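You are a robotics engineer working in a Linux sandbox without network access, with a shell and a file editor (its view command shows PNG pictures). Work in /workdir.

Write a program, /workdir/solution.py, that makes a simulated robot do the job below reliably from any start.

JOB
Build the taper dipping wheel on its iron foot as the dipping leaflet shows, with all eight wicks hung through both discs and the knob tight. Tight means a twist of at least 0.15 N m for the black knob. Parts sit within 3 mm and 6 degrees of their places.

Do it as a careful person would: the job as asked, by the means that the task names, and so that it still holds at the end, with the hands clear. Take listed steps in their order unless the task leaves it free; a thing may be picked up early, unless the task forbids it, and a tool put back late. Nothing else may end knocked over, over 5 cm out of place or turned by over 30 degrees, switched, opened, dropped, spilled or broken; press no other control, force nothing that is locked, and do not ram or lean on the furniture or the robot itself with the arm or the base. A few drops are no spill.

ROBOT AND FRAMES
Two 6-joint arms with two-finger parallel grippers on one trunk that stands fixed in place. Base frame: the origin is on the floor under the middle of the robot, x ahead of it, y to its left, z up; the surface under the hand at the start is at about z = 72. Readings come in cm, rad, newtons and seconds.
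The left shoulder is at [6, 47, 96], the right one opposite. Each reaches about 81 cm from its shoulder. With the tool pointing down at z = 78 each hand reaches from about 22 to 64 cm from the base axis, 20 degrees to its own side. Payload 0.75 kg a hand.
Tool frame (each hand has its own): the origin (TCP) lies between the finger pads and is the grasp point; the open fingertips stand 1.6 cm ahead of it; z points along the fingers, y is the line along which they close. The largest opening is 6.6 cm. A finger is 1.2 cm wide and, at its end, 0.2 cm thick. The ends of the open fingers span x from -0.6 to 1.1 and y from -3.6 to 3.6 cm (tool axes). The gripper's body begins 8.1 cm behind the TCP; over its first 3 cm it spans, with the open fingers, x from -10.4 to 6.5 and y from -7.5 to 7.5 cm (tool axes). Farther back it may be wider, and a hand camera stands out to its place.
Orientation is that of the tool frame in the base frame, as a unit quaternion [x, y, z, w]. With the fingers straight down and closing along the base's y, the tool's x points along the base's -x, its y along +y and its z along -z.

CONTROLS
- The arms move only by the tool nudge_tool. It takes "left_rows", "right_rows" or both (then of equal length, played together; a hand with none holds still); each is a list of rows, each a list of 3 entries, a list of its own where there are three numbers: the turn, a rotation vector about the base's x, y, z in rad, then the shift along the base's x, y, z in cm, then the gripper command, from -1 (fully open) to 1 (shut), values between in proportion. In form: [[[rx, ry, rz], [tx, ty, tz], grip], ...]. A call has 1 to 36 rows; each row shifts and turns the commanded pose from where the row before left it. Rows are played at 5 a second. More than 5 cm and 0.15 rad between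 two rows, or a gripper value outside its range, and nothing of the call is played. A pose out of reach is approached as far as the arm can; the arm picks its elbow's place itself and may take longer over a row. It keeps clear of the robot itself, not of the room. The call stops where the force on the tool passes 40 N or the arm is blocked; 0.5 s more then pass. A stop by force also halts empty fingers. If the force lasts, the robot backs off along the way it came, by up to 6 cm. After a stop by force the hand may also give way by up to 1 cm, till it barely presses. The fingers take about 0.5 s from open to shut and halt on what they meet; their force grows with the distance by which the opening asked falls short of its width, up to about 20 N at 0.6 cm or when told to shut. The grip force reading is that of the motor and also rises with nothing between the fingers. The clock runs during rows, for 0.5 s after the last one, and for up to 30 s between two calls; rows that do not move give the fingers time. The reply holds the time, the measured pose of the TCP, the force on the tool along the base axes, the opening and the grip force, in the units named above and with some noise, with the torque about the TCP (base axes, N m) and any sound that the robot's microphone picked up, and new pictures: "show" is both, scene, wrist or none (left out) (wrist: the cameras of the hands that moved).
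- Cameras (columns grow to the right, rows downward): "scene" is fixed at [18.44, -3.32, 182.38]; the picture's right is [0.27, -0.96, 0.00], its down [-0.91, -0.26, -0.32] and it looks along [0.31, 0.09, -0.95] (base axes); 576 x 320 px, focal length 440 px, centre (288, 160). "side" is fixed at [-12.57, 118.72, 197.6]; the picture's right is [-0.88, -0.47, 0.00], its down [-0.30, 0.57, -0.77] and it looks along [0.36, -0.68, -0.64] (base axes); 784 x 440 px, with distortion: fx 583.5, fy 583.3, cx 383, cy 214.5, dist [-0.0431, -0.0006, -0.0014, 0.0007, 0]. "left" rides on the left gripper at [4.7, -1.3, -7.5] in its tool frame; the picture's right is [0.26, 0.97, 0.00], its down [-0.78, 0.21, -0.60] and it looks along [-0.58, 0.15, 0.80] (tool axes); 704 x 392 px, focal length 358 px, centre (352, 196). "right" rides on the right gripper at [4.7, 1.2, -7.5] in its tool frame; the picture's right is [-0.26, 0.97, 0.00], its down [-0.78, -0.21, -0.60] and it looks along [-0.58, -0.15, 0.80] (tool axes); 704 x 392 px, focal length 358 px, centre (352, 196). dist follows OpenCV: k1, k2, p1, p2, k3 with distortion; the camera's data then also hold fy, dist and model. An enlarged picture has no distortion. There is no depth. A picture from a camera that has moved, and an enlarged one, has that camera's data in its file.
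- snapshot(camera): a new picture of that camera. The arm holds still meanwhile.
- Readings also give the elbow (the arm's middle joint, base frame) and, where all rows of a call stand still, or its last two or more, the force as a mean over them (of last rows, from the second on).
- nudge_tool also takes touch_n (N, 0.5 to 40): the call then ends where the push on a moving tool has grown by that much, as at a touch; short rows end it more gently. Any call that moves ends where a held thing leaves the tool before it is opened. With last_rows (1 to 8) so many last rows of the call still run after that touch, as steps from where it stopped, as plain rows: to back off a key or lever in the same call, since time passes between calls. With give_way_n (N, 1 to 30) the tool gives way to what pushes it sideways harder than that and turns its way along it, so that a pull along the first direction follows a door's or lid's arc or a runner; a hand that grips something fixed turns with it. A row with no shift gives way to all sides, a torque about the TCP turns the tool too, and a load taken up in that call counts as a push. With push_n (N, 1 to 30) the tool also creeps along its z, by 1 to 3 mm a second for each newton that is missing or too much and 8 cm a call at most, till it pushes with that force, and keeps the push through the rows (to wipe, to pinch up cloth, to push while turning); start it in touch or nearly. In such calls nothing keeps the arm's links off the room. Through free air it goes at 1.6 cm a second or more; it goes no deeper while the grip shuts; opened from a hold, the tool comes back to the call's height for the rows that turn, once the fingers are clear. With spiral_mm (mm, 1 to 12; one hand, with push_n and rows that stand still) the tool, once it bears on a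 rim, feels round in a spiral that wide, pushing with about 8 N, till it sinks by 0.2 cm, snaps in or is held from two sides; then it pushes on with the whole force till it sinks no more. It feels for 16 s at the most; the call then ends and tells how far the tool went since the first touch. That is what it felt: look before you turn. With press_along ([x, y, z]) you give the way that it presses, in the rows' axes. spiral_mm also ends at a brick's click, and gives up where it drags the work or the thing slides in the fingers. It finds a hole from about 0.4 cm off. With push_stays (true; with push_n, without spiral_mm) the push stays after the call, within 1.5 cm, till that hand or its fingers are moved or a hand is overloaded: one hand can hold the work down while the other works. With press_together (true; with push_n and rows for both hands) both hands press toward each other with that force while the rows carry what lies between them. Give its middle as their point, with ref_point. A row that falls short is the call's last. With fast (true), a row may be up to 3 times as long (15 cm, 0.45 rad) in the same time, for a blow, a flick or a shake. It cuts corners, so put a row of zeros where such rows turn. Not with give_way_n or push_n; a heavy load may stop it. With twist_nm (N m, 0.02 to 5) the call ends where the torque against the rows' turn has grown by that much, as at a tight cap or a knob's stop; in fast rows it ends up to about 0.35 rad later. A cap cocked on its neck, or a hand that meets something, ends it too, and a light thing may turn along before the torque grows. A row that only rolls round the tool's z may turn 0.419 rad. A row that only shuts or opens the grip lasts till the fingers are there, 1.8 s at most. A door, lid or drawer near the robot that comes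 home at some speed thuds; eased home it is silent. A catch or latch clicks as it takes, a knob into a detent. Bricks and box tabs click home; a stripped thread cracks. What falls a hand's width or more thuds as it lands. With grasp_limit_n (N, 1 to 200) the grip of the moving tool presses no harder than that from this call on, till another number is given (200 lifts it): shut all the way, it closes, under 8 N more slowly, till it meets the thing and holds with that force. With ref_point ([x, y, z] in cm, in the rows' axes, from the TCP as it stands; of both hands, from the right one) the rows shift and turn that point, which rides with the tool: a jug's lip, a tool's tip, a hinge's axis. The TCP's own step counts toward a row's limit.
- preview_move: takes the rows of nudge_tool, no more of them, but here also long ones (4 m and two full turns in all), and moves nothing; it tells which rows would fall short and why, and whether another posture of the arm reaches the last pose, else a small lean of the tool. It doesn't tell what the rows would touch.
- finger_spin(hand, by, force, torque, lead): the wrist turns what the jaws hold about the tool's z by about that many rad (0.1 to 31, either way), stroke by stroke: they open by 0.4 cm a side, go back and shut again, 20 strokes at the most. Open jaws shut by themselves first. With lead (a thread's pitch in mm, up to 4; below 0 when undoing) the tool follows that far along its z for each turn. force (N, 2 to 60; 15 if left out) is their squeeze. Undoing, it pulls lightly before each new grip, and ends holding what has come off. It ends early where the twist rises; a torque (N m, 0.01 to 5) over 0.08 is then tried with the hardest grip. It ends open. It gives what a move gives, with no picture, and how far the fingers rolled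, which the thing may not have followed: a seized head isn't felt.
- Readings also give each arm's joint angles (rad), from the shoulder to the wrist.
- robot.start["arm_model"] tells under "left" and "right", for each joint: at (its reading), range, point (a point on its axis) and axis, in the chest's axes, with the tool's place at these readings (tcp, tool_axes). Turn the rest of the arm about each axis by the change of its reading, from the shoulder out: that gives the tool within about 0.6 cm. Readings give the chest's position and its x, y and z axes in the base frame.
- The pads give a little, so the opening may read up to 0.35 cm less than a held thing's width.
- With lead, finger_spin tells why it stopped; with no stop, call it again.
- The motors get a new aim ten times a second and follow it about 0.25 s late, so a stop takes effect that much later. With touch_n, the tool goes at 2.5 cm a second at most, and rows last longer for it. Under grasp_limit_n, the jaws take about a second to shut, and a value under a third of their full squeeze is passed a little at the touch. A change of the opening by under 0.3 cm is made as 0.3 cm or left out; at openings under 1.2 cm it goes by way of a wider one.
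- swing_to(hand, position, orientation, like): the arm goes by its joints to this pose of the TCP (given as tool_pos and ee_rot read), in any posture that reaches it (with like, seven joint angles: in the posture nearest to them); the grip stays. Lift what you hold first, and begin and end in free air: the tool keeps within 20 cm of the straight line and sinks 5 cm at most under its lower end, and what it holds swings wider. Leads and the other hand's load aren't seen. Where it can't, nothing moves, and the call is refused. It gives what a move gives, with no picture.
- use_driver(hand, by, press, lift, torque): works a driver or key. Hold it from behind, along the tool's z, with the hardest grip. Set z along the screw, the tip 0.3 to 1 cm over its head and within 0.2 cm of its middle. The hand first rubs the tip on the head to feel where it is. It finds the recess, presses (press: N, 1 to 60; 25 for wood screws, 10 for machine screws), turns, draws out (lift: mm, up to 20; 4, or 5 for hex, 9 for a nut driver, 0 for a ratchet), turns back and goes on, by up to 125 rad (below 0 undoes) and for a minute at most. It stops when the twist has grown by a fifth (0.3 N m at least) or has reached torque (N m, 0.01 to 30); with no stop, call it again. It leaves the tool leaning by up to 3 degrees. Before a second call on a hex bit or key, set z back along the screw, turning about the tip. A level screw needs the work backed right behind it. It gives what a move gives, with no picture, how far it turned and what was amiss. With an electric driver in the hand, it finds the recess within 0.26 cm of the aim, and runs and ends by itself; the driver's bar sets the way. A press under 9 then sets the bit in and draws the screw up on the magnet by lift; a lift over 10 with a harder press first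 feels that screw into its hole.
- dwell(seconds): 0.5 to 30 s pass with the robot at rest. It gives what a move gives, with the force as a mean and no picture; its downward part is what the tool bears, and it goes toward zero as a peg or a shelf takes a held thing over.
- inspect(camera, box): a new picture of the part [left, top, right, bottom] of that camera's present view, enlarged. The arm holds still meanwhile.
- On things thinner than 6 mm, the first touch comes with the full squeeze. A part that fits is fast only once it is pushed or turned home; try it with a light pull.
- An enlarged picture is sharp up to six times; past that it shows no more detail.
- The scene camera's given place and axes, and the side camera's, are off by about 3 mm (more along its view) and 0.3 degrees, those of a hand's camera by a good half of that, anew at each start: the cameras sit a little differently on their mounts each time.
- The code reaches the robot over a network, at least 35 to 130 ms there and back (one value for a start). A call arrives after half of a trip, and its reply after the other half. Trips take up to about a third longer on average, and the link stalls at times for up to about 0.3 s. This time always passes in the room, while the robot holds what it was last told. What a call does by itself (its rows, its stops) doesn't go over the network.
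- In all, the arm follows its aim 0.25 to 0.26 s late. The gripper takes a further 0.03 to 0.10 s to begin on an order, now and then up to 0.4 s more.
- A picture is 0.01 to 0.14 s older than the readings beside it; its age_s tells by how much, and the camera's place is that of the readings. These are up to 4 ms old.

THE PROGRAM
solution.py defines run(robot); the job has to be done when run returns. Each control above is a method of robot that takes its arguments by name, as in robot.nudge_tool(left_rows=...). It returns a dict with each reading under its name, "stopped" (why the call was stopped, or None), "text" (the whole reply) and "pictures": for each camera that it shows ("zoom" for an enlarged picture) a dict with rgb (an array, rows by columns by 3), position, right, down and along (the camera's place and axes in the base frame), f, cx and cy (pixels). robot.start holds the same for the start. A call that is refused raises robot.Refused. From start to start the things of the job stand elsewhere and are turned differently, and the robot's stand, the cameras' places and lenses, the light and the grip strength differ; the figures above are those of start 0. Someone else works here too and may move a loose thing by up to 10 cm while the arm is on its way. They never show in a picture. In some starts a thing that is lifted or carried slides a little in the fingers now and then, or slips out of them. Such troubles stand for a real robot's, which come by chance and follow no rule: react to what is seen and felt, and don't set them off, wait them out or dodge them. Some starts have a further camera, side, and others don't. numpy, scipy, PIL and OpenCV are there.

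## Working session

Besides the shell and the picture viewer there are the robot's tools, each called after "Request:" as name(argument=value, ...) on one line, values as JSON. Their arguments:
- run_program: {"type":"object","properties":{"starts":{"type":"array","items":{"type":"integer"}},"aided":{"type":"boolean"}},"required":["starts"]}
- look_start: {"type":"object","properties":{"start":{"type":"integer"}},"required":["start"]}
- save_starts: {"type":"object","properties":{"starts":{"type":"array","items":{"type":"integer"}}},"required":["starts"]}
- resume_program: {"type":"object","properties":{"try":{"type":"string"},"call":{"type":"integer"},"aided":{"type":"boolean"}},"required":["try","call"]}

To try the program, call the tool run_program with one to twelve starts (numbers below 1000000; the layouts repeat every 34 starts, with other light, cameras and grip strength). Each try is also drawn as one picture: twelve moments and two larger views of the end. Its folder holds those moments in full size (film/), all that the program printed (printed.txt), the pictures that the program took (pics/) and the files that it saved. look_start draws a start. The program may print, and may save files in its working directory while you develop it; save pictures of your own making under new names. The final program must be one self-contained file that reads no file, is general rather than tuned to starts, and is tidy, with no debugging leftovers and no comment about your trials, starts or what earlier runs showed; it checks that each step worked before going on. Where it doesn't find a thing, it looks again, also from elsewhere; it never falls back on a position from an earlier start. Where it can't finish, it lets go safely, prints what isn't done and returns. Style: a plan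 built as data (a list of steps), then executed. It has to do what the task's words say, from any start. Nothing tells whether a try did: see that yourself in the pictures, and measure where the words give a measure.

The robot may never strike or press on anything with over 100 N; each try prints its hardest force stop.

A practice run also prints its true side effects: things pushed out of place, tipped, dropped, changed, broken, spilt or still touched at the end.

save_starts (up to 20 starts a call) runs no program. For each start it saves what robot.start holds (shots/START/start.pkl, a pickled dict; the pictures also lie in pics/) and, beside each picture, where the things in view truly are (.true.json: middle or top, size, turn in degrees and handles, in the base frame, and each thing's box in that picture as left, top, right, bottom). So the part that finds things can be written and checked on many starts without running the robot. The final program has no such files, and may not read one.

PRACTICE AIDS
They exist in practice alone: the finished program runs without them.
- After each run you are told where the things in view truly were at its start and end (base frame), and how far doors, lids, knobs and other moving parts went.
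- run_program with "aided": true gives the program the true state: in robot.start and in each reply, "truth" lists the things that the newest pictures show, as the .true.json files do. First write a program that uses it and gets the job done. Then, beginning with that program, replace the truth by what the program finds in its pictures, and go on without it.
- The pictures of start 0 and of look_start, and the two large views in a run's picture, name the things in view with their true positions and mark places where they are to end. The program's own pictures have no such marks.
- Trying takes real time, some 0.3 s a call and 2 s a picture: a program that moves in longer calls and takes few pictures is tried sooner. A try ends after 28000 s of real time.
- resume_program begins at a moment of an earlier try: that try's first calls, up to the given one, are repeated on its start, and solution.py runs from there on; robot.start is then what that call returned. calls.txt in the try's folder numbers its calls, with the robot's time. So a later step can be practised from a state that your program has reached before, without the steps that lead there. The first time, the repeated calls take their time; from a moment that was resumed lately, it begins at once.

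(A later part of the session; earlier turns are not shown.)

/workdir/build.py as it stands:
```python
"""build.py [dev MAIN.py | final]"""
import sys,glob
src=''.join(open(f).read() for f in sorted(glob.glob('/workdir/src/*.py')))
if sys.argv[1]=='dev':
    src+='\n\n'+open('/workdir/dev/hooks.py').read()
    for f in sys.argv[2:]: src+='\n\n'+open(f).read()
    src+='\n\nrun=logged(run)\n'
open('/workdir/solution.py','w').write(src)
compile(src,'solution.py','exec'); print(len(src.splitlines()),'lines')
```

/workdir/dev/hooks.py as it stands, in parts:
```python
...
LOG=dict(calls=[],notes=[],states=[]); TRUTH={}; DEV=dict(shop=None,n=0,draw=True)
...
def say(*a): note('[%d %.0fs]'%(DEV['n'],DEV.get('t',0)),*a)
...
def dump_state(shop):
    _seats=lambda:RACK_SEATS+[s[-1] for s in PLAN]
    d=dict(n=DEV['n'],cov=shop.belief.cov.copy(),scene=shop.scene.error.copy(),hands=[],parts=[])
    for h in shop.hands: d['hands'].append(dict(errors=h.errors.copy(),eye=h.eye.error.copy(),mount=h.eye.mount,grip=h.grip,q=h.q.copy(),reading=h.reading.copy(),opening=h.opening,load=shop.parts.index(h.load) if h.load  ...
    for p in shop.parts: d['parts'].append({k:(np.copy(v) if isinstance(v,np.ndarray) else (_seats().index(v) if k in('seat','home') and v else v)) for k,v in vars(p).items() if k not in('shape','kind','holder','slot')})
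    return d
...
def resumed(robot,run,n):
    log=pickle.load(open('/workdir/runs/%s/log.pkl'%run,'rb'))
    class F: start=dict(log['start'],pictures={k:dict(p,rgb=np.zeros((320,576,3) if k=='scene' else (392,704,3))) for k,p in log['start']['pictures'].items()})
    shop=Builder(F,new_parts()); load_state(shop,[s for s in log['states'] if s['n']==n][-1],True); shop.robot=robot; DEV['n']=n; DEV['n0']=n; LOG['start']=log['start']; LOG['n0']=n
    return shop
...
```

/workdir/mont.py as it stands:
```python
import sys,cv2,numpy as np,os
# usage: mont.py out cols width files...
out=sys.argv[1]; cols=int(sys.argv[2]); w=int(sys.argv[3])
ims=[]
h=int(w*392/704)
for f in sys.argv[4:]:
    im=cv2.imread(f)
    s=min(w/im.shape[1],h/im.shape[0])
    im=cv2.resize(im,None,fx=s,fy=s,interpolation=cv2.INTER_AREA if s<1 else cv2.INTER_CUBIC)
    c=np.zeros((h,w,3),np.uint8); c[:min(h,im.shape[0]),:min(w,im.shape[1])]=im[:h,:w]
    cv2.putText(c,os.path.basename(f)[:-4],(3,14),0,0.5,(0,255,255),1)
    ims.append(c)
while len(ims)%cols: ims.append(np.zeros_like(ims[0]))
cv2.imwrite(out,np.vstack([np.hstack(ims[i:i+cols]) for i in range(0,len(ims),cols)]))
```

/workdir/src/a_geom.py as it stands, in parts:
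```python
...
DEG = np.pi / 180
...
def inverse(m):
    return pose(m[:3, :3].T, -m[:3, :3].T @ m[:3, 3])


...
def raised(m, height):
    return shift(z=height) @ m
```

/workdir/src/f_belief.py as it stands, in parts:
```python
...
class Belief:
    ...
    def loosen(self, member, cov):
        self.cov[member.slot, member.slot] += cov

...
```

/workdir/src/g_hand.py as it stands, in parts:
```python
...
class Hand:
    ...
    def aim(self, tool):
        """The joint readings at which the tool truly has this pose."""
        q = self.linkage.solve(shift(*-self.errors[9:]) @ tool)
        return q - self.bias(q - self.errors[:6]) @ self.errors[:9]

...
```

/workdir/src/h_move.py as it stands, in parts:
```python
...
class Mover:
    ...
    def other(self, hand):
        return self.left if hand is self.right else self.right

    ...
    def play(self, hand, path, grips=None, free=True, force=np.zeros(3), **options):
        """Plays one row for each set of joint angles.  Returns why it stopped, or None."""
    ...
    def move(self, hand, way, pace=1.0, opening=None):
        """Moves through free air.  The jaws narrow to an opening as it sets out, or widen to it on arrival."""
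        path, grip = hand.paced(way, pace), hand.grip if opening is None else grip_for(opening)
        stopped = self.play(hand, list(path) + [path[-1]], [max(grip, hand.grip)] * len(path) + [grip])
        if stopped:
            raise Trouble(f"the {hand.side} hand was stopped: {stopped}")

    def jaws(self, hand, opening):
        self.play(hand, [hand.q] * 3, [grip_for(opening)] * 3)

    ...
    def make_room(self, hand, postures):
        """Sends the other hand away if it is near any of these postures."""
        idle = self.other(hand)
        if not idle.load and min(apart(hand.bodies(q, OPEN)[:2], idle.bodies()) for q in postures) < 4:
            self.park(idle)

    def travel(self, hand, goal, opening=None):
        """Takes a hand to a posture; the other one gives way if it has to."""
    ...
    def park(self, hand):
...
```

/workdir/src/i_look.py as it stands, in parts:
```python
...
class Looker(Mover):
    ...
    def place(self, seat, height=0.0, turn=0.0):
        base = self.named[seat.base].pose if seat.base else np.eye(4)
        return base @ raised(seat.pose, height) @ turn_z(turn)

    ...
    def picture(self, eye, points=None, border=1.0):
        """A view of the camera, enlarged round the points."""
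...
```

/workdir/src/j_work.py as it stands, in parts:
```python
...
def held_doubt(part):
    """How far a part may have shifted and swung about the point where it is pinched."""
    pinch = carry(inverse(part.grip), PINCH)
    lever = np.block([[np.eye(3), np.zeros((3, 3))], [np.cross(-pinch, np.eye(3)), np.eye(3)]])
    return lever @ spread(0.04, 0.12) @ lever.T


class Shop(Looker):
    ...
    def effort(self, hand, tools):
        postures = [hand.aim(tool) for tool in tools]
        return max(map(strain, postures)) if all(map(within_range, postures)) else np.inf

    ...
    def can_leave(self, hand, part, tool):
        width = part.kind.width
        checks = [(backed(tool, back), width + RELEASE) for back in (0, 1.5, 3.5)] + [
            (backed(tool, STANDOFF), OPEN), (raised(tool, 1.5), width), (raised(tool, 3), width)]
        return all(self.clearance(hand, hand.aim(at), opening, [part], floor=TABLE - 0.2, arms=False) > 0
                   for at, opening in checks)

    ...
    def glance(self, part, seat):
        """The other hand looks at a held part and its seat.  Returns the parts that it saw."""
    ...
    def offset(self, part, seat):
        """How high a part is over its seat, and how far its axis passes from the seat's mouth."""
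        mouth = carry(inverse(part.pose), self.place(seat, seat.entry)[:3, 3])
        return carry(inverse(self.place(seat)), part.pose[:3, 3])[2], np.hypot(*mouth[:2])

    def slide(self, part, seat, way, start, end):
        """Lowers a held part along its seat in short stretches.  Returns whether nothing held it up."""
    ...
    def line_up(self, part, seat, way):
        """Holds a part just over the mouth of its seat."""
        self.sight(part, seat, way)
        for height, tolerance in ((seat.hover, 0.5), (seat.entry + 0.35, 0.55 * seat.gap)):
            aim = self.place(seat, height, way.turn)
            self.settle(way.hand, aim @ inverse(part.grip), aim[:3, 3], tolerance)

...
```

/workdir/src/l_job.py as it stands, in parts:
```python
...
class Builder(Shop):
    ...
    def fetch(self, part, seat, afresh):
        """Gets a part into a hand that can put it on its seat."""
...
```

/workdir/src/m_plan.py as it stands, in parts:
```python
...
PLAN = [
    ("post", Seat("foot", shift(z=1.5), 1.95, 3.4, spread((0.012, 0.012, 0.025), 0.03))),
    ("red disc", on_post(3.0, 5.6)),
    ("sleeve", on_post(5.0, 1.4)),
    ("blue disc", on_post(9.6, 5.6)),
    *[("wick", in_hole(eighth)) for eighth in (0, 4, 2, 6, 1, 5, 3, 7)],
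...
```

```bash
cd /workdir && cat > src/k_knob.py <<'E'


# ---------------------------------------------------------------- screwing the knob on

PITCH, STROKE = 0.12, 2.1


class Screwer(Shop):
    """Turns the knob down its stud.  The tool leans, so the whole hand swings round the stud, stroke by stroke."""

    def sweep(self, part, seat, way):
        """The first and the last turn of the longest clockwise stroke about a way's turn."""
        def free(turn):
            tool = self.place(seat, 0, turn) @ way.grasp
            return self.effort(way.hand, [tool, raised(tool, seat.hover)]) < 0.8 and self.can_leave(way.hand, part, tool)

        ends = [way.turn, way.turn]
        for _ in range(int(STROKE / 0.1)):
            for side, step in enumerate((0.1, -0.1)):
                if ends[0] - ends[1] < STROKE and free(ends[side] + step):
                    ends[side] += step
        return ends
E
cat > dev/x_k.py <<'E'
def run(robot):
    shop=resumed(robot,'013_start4',410); seat=PLAN[-1][1]; part=shop.named['knob']
    way=shop.fetch(part,seat,False); hand=way.hand; w=shop.other(hand)
    first,last=Screwer.sweep(shop,part,seat,way); say('sweep',first/DEG,last/DEG); way.turn=first
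    def tool(h,t): return shop.place(seat,h,t)@inverse(part.grip)
    shop.make_room(hand,[hand.aim(tool(1,t)) for t in np.linspace(first,last,5)])
    shop.travel(hand,hand.aim(tool(seat.hover,first))); shop.line_up(part,seat,way)
    def rep(s):
        r=LOG['calls'][-1][2]; t=TRUTH.get('knob',[{}])[0]; p=TRUTH.get('post',[{}])[0]
        say(s,'h %.2f'%shop.offset(part,seat)[0],'F',r.get(hand.side+'_wrist_force'),'M',r.get(hand.side+'_moment'),'w',hand.opening,'knob',t.get('centre'),t.get('yaw'),t.get('tilt'),'post',p.get('centre'),p.get('yaw'),p.get('tilt'))
    h=1.35
    for n in (1.0,.7,.45):
        shop.slide(part,seat,way,h,n); h=n; rep('down %.2f'%n)
    shop.belief.loosen(part,held_doubt(part)/4); shop.glance(part,seat); LOG['states'].append(dump_state(shop))
    shop.park(w); LOG['states'].append(dump_state(shop))
    h=shop.offset(part,seat)[0]; grip=part.grip.copy()
    T=lambda h,t: shop.place(seat,h,t)@inverse(grip)
    hand.load=part.holder=None
    ts=np.linspace(first,last,int((first-last)/.1)+1)
    for k in range(3):
        for seg in np.array_split(ts,3):
            shop.play(hand,[hand.aim(T(h-.3,t)) for t in seg]+[hand.aim(T(h-.3,seg[-1]))]*2,free=False); rep('turn %.0f'%(seg[-1]/DEG))
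        shop.jaws(hand,4.6); rep('open')
        shop.move(hand,[hand.aim(T(h,t)) for t in ts[::-1]],.8); rep('back')
        shop.jaws(hand,0); rep('shut')
    shop.jaws(hand,4.6); LOG['states'].append(dump_state(shop)); LOG['knob']=dict(grip=grip,first=first,last=last,h=h,side=hand.side)
    shop.picture(hand.eye)
E
python3 build.py dev dev/x_k.py; sed -n '/WAY post/,/CONFIRMED post/p' runs/013_start4/say.txt | grep -v "^      \|study" | cut -c1-140 | head -50; echo; sed -n '/WAY blue/,/CONFIRMED blue/p' runs/013_start7/say.txt | grep -v "^      \|study" | cut -c1-140 | head -24; grep -h INHAND runs/013*/say.txt
```

```text
2042 lines
[30 38s] WAY post left lean 28 drop 0.0
[36 50s] took post 1.3
[38 59s] INHAND post [ 0.41 -0.01 -0.08  0.45]
[40 63s] glance True 2 az 109 offset [5.04 1.36]
[42 70s] glance True 2 az 49 offset [5.05 1.34]
[42 70s] sighted doubt 0.031 rel [0.77 0.76 5.05] rot [ 1.2 -5.4 -0.5]
[43 72s] INHAND post [-0.58 -0.03 -0.02 -0.48]
[46 76s] INHAND post [ 0.24  0.21 -0.06  0.41]
[47 77s] INHAND post [ 0.32  0.19 -0.13  0.27]
[50 82s] INHAND post [-1.38 -0.37 -1.7  -0.11]
[53 86s] INHAND post [ 0.17  0.25 -0.67  0.09]
[54 87s] INHAND post [-0.27  0.21 -0.06  0.3 ]
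[54 87s] lined up rel [ 0.91 -0.3   1.9 ] rot [-0.9 -0.2 -1. ]
[55 89s] INHAND post [ 0.32 -0.36 -1.34 -0.14]
[55 89s] slide to 0.75 True rel [0.19 0.15 0.56] rot [ 0.7 -1.   1. ] [-0.4 -0.6 24.4]
[56 89s] likeliest post True ['0.77/8', '0.77/4', '0.12/8', '0.71/10', '0.16/10', '0.48/16', '0.09/2', '0.10/6', '0.07/1', '0.13/11', '0.07/
[56 89s] glance True 2 az 49 offset [1.98 0.83]
[57 91s] INHAND post [-0.23  0.12  1.35 -0.2 ]
[59 95s] glance True 2 az 109 offset [2.72 1.02]
[61 102s] glance True 2 az 19 offset [2.68 0.99]
[61 102s] sighted doubt 0.021 rel [-0.94 -0.13  2.68] rot [ 5.1  4.3 -0.3]
[68 111s] INHAND post [ 0.08 -0.27 -0.2   0.54]
[70 114s] INHAND post [ 0.15 -0.17 -0.08  0.7 ]
[73 117s] lined up rel [ 0.04 -0.54  2.28] rot [-0.5 -0.4 -0. ]
[74 119s] slide to 0.75 True rel [ 0.92 -0.33 -0.66] rot [-1.2 -1.7 -0.2] [ 0.9 -0.4  7.5]
[75 119s] likeliest post True ['0.26/16', '0.13/0', '0.25/5', '0.10/2', '0.46/4', '0.12/2', '0.75/1', '0.11/2', '0.76/5', '0.05/6', '0.12/9'
[75 119s] glance True 2 az 19 offset [0.35 2.49]
[76 122s] INHAND post [-0.3   0.33  0.64 -1.67]
[78 129s] glance True 2 az 110 offset [3.83 3.46]
[80 135s] glance True 2 az 19 offset [3.78 3.55]
[80 135s] sighted doubt 0.023 rel [ 0.4  -3.09  3.78] rot [-19.8  -0.    0.9]
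[83 140s] lined up rel [ 0.04 -0.06  2.25] rot [-0.2 -0.1 -0. ]
[84 141s] slide to 0.75 False rel [0.1  0.83 1.81] rot [ 1.4 -0.1  0.4] [-1.  -0.5 18.5]
[87 149s] glance True 2 az 109 offset [4.07 0.42]
[89 154s] likeliest post True ['0.69/2', '0.23/3', '0.69/2', '0.18/4', '0.39/9', '0.11/4', '0.13/2', '0.09/2', '0.13/7', '0.09/6', '0.13/6',
[89 154s] glance True 2 az 19 offset [4.01 0.7 ]
[91 158s] glance True 2 az 49 offset [3.95 0.65]
[93 163s] glance True 2 az 109 offset [3.92 0.7 ]
[93 163s] sighted doubt 0.024 rel [-0.17 -0.44  3.92] rot [-6.8  0.6  1.3]
[94 165s] INHAND post [ 0.01  0.19  0.14 -0.59]
[100 171s] lined up rel [ 0.08 -0.26  1.96] rot [-0.6  0.2  0.1]
[101 173s] slide to 0.75 False rel [-0.19  0.89  1.8 ] rot [ 1.4 -0.   0.2] [-4.9  1.4 14.3]
[102 174s] PRINT post: the post does not go in
[107 186s] WAY post left lean 49 drop 0.0
[109 198s] INHAND post [0.37 0.43 0.04 0.26]
[111 202s] likeliest post True ['0.24/6', '0.24/15', '0.77/1', '0.16/10', '0.77/2', '0.08/4', '0.23/5', '0.13/6', '0.14/1', '0.08/7', '0.14/
[111 202s] glance True 2 az 109 offset [2.98 1.85]
[113 209s] glance True 2 az 34 offset [2.98 1.94]
[115 215s] glance True 2 az 109 offset [2.93 1.86]
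[115 215s] sighted doubt 0.022 rel [ 0.21 -1.72  2.93] rot [-8.8  0.9 -1.5]

[105 177s] WAY blue disc right lean 42 drop 0.0
[115 193s] took blue disc 2.83
[118 205s] glance True 3 az -88 offset [7.69 0.22]
[120 210s] glance True 3 az -13 offset [7.72 0.19]
[120 210s] sighted doubt 0.035 rel [ 0.16 -0.    7.72] rot [ 0.3 -0.5 -0.2]
[122 213s] lined up rel [0.   0.06 4.12] rot [ 0.1 -0.2  0.1]
[123 215s] slide to 2.60 True rel [-0.07 -0.03  2.63] rot [-0.1 -0.1 -0.1] [1.3 1.3 1.7]
[124 215s] glance True 1 az -13 offset [2.64 0.07]
[127 222s] glance True 3 az -88 offset [7.57 0.14]
[129 228s] glance True 3 az -13 offset [7.62 0.03]
[129 228s] sighted doubt 0.035 rel [0.01 0.03 7.62] rot [-0.  0.  0.]
[131 231s] lined up rel [0.04 0.05 3.99] rot [ 0.  -0.1  0.2]
[132 232s] slide to 2.60 True rel [-0.03  0.07  2.43] rot [0.1 0.1 0.3] [1.7 1.8 2.1]
[133 232s] glance True 1 az -13 offset [2.43 0.08]
[136 240s] glance True 3 az -88 offset [7.94 0.3 ]
[138 245s] glance True 3 az -13 offset [7.97 0.26]
[138 245s] sighted doubt 0.035 rel [0.03 0.23 7.97] rot [ 0.4  0.2 -0.2]
[141 249s] lined up rel [ 0.08 -0.    4.11] rot [-0.1 -0.3  0.1]
[142 251s] slide to 2.60 True rel [-0.07 -0.03  2.56] rot [-0.1  0.   0.1] [-0.3  1.5  2.7]
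[143 251s] glance True 1 az -13 offset [2.56 0.1 ]
[146 259s] glance True 3 az -88 offset [7.73 0.14]
[148 264s] glance True 3 az -13 offset [7.76 0.17]
[148 264s] sighted doubt 0.035 rel [-0.12 -0.09  7.76] rot [-0.1  0.3  0.2]
[149 266s] lined up rel [-0.02 -0.07  4.24] rot [-0.2  0.2  0.2]
[106 192s] INHAND sleeve [0.07 0.45 0.21 0.12]
[78 128s] INHAND red disc [ 0.11 -0.15  0.39  0.03]
[38 59s] INHAND post [ 0.41 -0.01 -0.08  0.45]
[43 72s] INHAND post [-0.58 -0.03 -0.02 -0.48]
[46 76s] INHAND post [ 0.24  0.21 -0.06  0.41]
[47 77s] INHAND post [ 0.32  0.19 -0.13  0.27]
[50 82s] INHAND post [-1.38 -0.37 -1.7  -0.11]
[53 86s] INHAND post [ 0.17  0.25 -0.67  0.09]
[54 87s] INHAND post [-0.27  0.21 -0.06  0.3 ]
[55 89s] INHAND post [ 0.32 -0.36 -1.34 -0.14]
[57 91s] INHAND post [-0.23  0.12  1.35 -0.2 ]
[68 111s] INHAND post [ 0.08 -0.27 -0.2   0.54]
[70 114s] INHAND post [ 0.15 -0.17 -0.08  0.7 ]
[76 122s] INHAND post [-0.3   0.33  0.64 -1.67]
[94 165s] INHAND post [ 0.01  0.19  0.14 -0.59]
[109 198s] INHAND post [0.37 0.43 0.04 0.26]
[116 217s] INHAND post [-0.37 -0.04  0.07 -0.76]
[349 729s] INHAND wick [ 0.03 -0.16  0.04  0.4 ]
[356 747s] INHAND wick [-0.21  0.17 -0.   -0.33]
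```

Request:
resume_program(try="013_start4", call=410, aided=true)

```text
start 4: the program ran to its end; ended at 950 s after 42 calls; force stops 0; side effects: none; picture: runs/014_start4/film.png
truly, at the start (base frame, cm): square post middle [40.6, 35.4, 79.9], turned -89.0 degrees; red guide disc middle [40.4, -17.3, 73.6], turned -91.0 degrees; blue wick disc middle [35.3, -34.1, 73.7], turned -140.0 degrees; wooden sleeve middle [54.0, -37.5, 74.9], turned 24.0 degrees; white keeper disc middle [58.6, -26.1, 73.4], turned 108.0 degrees; weighted wick middle [49.6, 38.1, 79.0], turned 1.0 degrees; weighted wick middle [49.7, 33.1, 79.0], turned 1.0 degrees; weighted wick middle [49.7, 28.1, 79.0], turned 1.0 degrees; weighted wick middle [49.8, 23.1, 79.0], turned 1.0 degrees; weighted wick middle [54.6, 38.2, 79.0], turned 1.0 degrees; weighted wick middle [54.7, 33.2, 79.0], turned 1.0 degrees; weighted wick middle [54.7, 28.2, 79.0], turned 1.0 degrees; weighted wick middle [54.8, 23.2, 79.0], turned 1.0 degrees; black knob middle [44.5, 27.7, 74.1], turned 37.0 degrees; iron foot middle [47.0, 0.0, 73.7], turned -90.0 degrees; wick rack board middle [46.7, 30.5, 77.4], turned -89.0 degrees
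truly, at the end (base frame, cm): square post middle [47.0, 0.0, 80.8], turned 177.0 degrees; red guide disc middle [47.0, 0.0, 77.5], turned -3.0 degrees; blue wick disc middle [47.0, 0.0, 84.2], turned -3.0 degrees; wooden sleeve middle [47.0, 0.0, 80.8], turned -2.0 degrees; white keeper disc middle [47.0, 0.0, 86.1], turned 87.0 degrees; weighted wick middle [47.2, 4.4, 79.9], turned -33.0 degrees; weighted wick middle [46.7, -4.3, 79.9], turned -92.0 degrees; weighted wick middle [51.4, -0.1, 79.9], turned -153.0 degrees; weighted wick middle [42.5, 0.2, 79.9], turned -17.0 degrees; weighted wick middle [43.9, 3.3, 79.9], turned -33.0 degrees; weighted wick middle [50.0, -3.2, 79.9], turned -73.0 degrees; weighted wick middle [50.4, 3.0, 79.9], turned -54.0 degrees; weighted wick middle [43.6, -2.9, 79.9], turned -33.0 degrees; black knob middle [47.0, 0.0, 89.0], turned 24.0 degrees; iron foot middle [47.0, 0.0, 73.7], turned -90.0 degrees; disc board middle [47.1, -24.6, 72.3], turned -91.0 degrees
```

```bash
cd /workdir; grep -v "^      \|study" runs/014_start4/say.txt | cut -c1-200; cat runs/014_start4/printed.txt | tail -3
```

```text
[410 0s] WAY knob left lean 35 drop 0.0
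[417 866s] took knob 3.2
[417 866s] sweep 72.29577951308234 -48.02535746439055
[419 875s] INHAND knob [-0.12  0.1   0.    0.54]
[421 880s] glance True 3 az 109 offset [2.37 0.31]
[423 887s] glance True 4 az 34 offset [2.4  0.17]
[425 890s] glance True 4 az 4 offset [2.4  0.18]
[425 890s] sighted doubt 0.031 rel [-0.2   0.06  2.4 ] rot [ 0.9 -1.7 -0.1]
[427 892s] lined up rel [ 0.01 -0.01  1.3 ] rot [-0.1  0.  -0.2]
[428 894s] slide to 1.00 True rel [-0.06  0.05  0.72] rot [ 0.3  0.5 -0.1] [-4.2  5.8  0.1]
[428 894s] down 1.00 h 0.72 F [-4.2, 5.8, 0.1] M [0.08, 0.02, 0.03] w 3.17 knob [47.0, 0.0, 89.2] 24.0 1 post [47.0, 0.0, 80.8] -180.0 0
[429 895s] slide to 0.70 True rel [-0.02 -0.04  0.59] rot [ 0.1  0.4 -0.1] [ 10.1 -15.7  -0.5]
[429 895s] down 0.70 h 0.59 F [10.1, -15.7, -0.5] M [0.13, 0.27, 0.12] w 3.17 knob [47.0, 0.0, 89.1] 24.0 0 post [47.0, 0.0, 80.8] -180.0 0
[430 896s] slide to 0.45 True rel [-0.02 -0.04  0.58] rot [ 0.1  0.2 -0.2] [  9.3 -15.3   0.8]
[430 896s] down 0.45 h 0.58 F [9.3, -15.3, 0.8] M [0.23, 0.41, 0.1] w 3.17 knob [47.0, 0.0, 89.1] 24.0 0 post [47.0, 0.0, 80.8] 180.0 0
[431 896s] glance True 3 az 4 offset [0.58 0.05]
[433 904s] turn 32 h 0.58 F [7.1, -10.3, 1.3] M [0.42, 0.2, 0.04] w 3.17 knob [47.1, 0.0, 89.1] -16.0 0 post [47.1, 0.0, 80.8] 179.0 0
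[434 906s] turn -8 h 0.58 F [-8.4, 7.5, 2.3] M [0.04, -0.12, 0.05] w 3.17 knob [47.1, -0.1, 89.1] -55.0 1 post [47.1, -0.1, 80.8] 178.0 1
[435 908s] turn -48 h 0.58 F [-11.3, 7.7, 1.8] M [-0.12, -0.08, 0.14] w 3.17 knob [47.0, -0.2, 89.0] -96.0 1 post [47.0, -0.1, 80.8] 178.0 1
[436 910s] open h 0.58 F [-5.4, 2.6, 1.0] M [-0.13, 0.0, 0.04] w 4.57 knob [47.0, 0.0, 89.0] -95.0 0 post [47.0, 0.0, 80.8] 178.0 0
[437 916s] back h 0.58 F [-4.9, 9.8, -0.4] M [-0.14, 0.08, -0.08] w 4.57 knob [47.0, 0.0, 89.0] -95.0 0 post [47.0, 0.0, 80.8] 178.0 0
[438 917s] shut h 0.58 F [-6.1, 9.9, 1.2] M [-0.09, -0.14, -0.1] w 3.17 knob [47.0, -0.2, 89.0] -96.0 1 post [47.0, -0.1, 80.8] 178.0 1
[439 920s] turn 32 h 0.58 F [7.7, -10.6, 0.3] M [0.19, 0.09, 0.05] w 3.17 knob [46.9, -0.1, 89.0] -135.0 0 post [47.0, 0.0, 80.8] 177.0 0
[440 922s] turn -8 h 0.58 F [-8.2, 5.8, 2.1] M [0.03, 0.02, 0.07] w 3.17 knob [47.0, 0.0, 89.0] -175.0 0 post [47.0, 0.0, 80.8] 177.0 0
[441 924s] turn -48 h 0.58 F [-12.4, 9.7, 2.4] M [0.08, 0.09, 0.14] w 3.17 knob [47.0, 0.0, 89.0] 144.0 0 post [47.0, 0.0, 80.8] 177.0 0
[442 926s] open h 0.58 F [2.0, -1.5, 2.2] M [0.12, 0.12, -0.14] w 4.57 knob [47.0, 0.0, 89.0] 145.0 0 post [47.0, 0.0, 80.8] 177.0 0
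[443 932s] back h 0.58 F [-5.4, 8.7, 0.5] M [-0.06, -0.01, -0.02] w 4.57 knob [47.0, 0.0, 89.0] 145.0 0 post [47.0, 0.0, 80.8] 177.0 0
[444 933s] shut h 0.58 F [3.9, -6.3, 4.1] M [0.17, 0.24, 0.12] w 3.18 knob [47.0, -0.1, 89.0] 145.0 0 post [47.0, 0.0, 80.8] 177.0 0
[445 936s] turn 32 h 0.58 F [6.4, -9.8, -0.1] M [0.15, 0.08, 0.03] w 3.18 knob [47.0, -0.1, 89.0] 105.0 0 post [47.0, 0.0, 80.8] 177.0 0
[446 938s] turn -8 h 0.58 F [-8.8, 6.4, 1.5] M [0.02, -0.1, 0.08] w 3.18 knob [47.0, 0.0, 89.0] 64.0 0 post [47.0, 0.0, 80.8] 177.0 0
[447 940s] turn -48 h 0.58 F [-12.0, 7.7, 0.8] M [-0.08, -0.05, 0.15] w 3.18 knob [46.9, -0.1, 89.0] 25.0 1 post [47.0, 0.0, 80.8] 177.0 1
[448 942s] open h 0.58 F [-11.8, 8.4, -0.2] M [-0.08, -0.17, 0.17] w 4.58 knob [47.0, 0.0, 89.0] 25.0 0 post [47.0, 0.0, 80.8] 177.0 0
[449 948s] back h 0.58 F [-2.1, 3.0, 1.1] M [0.13, 0.13, 0.08] w 4.58 knob [47.0, 0.0, 89.0] 25.0 0 post [47.0, 0.0, 80.8] 177.0 0
[450 949s] shut h 0.58 F [-5.7, 9.8, 0.4] M [-0.1, -0.25, -0.11] w 3.17 knob [47.0, 0.0, 89.0] 24.0 0 post [47.0, 0.0, 80.8] 177.0 0
[452 950s] cpu 9
```

```bash
cd /workdir && sed -n '/^\[23[45] /,/^\[24[56] /p' runs/013_start0/say.txt | cut -c1-150 | head -30; python3 mont.py /tmp/m.png 2 700 runs/013_start0/v0235*.jpg runs/013_start0/v0079*.jpg runs/013_start4/v0042*.jpg runs/013_start4/v0056*_*.jpg
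```

```text
[235 471s] study left reach 0.57 0.2s
      rack         ok  share 0.89 n 122 moved [-0.01  0.01 -0.  ] 0.0deg  err [ 0.15 -0.05  0.  ] yaw -0.2 tilt 0.1/0
      wick         NO  share 0.41 n  15 moved [-0.    0.01 -0.  ] 0.0deg  err [ 0.17 -0.06  0.09] yaw -0.2 tilt 0.1/0
      wick         ok  share 0.70 n  15 moved [-0.03 -0.   -0.  ] 0.1deg  err [ 0.13 -0.07  0.08] yaw -0.2 tilt 0.1/0
      wick         ok  share 0.81 n  15 moved [-0.02 -0.01 -0.  ] 0.1deg  err [ 0.15 -0.09  0.08] yaw -0.2 tilt 0.0/0
[235 471s] PRINT wick: the wick is not where it was
[239 476s] study right reach 0.83 0.3s
      foot         ok  share 0.82 n  77 moved [-0.01 -0.01 -0.  ] 0.1deg  err [ 0.12 -0.03  0.02] yaw -0.6 tilt 0.1/0
      red disc     ok  share 0.89 n 324 moved [-0.02 -0.06 -0.02] 0.7deg  err [ 0.11 -0.09 -0.03] yaw -0.2 tilt 0.1/0
      blue disc    ok  share 0.94 n  37 moved [-0.04 -0.07 -0.01] 0.3deg  err [ 0.1  -0.1  -0.01] yaw 0.2 tilt 0.3/0
      wick         ok  share 0.97 n  52 moved [-0.12 -0.04 -0.01] 0.5deg  err [-0.   -0.15  0.04] yaw 0.2 tilt 0.4/0
      wick         ok  share 0.98 n  54 moved [-0.06 -0.06 -0.02] 0.7deg  err [-0.   -0.22  0.02] yaw -1.8 tilt 0.6/0
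[241 479s] study left reach 0.62 0.2s
      rack         ok  share 0.82 n 334 moved [ 0.01 -0.01 -0.  ] 0.0deg  
      wick         ok  share 0.66 n  39 moved [-0.13 -0.05 -0.01] 0.0deg  err [ 0.04 -0.12  0.07] yaw -0.2 tilt 0.0/0
      wick         ok  share 0.76 n  21 moved [-0.06  0.01 -0.01] 0.2deg  err [ 0.06 -0.09  0.07] yaw -0.2 tilt 0.2/0
      wick         ok  share 0.71 n  21 moved [-0.08 -0.02 -0.01] 0.2deg  err [ 0.06 -0.12  0.06] yaw -0.2 tilt 0.2/0
      wick         ok  share 0.67 n  21 moved [-0.06  0.01 -0.01] 0.3deg  err [ 0.1  -0.1   0.07] yaw -0.2 tilt 0.4/0
      wick         ok  share 0.65 n  21 moved [ 0.    0.04 -0.  ] 0.3deg  err [ 0.17 -0.07  0.08] yaw -0.2 tilt 0.3/0
[243 483s] study left reach 0.52 0.2s
      rack         ok  share 0.73 n 468 moved [ 0.02  0.   -0.  ] 0.0deg  
      wick         ok  share 0.69 n  20 moved [ 0.01  0.01 -0.01] 0.1deg  err [ 0.08 -0.08  0.05] yaw -0.2 tilt 0.2/0
      wick         ok  share 0.72 n  20 moved [ 0.06  0.02 -0.02] 0.1deg  err [ 0.12 -0.1   0.04] yaw -0.2 tilt 0.2/0
      wick         ok  share 0.74 n  22 moved [ 0.02  0.01 -0.01] 0.0deg  err [ 0.13 -0.09  0.07] yaw -0.2 tilt 0.3/0
[243 483s] WAY wick left lean 20 drop 0.1
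[245 487s] study left reach 0.55 0.2s
```

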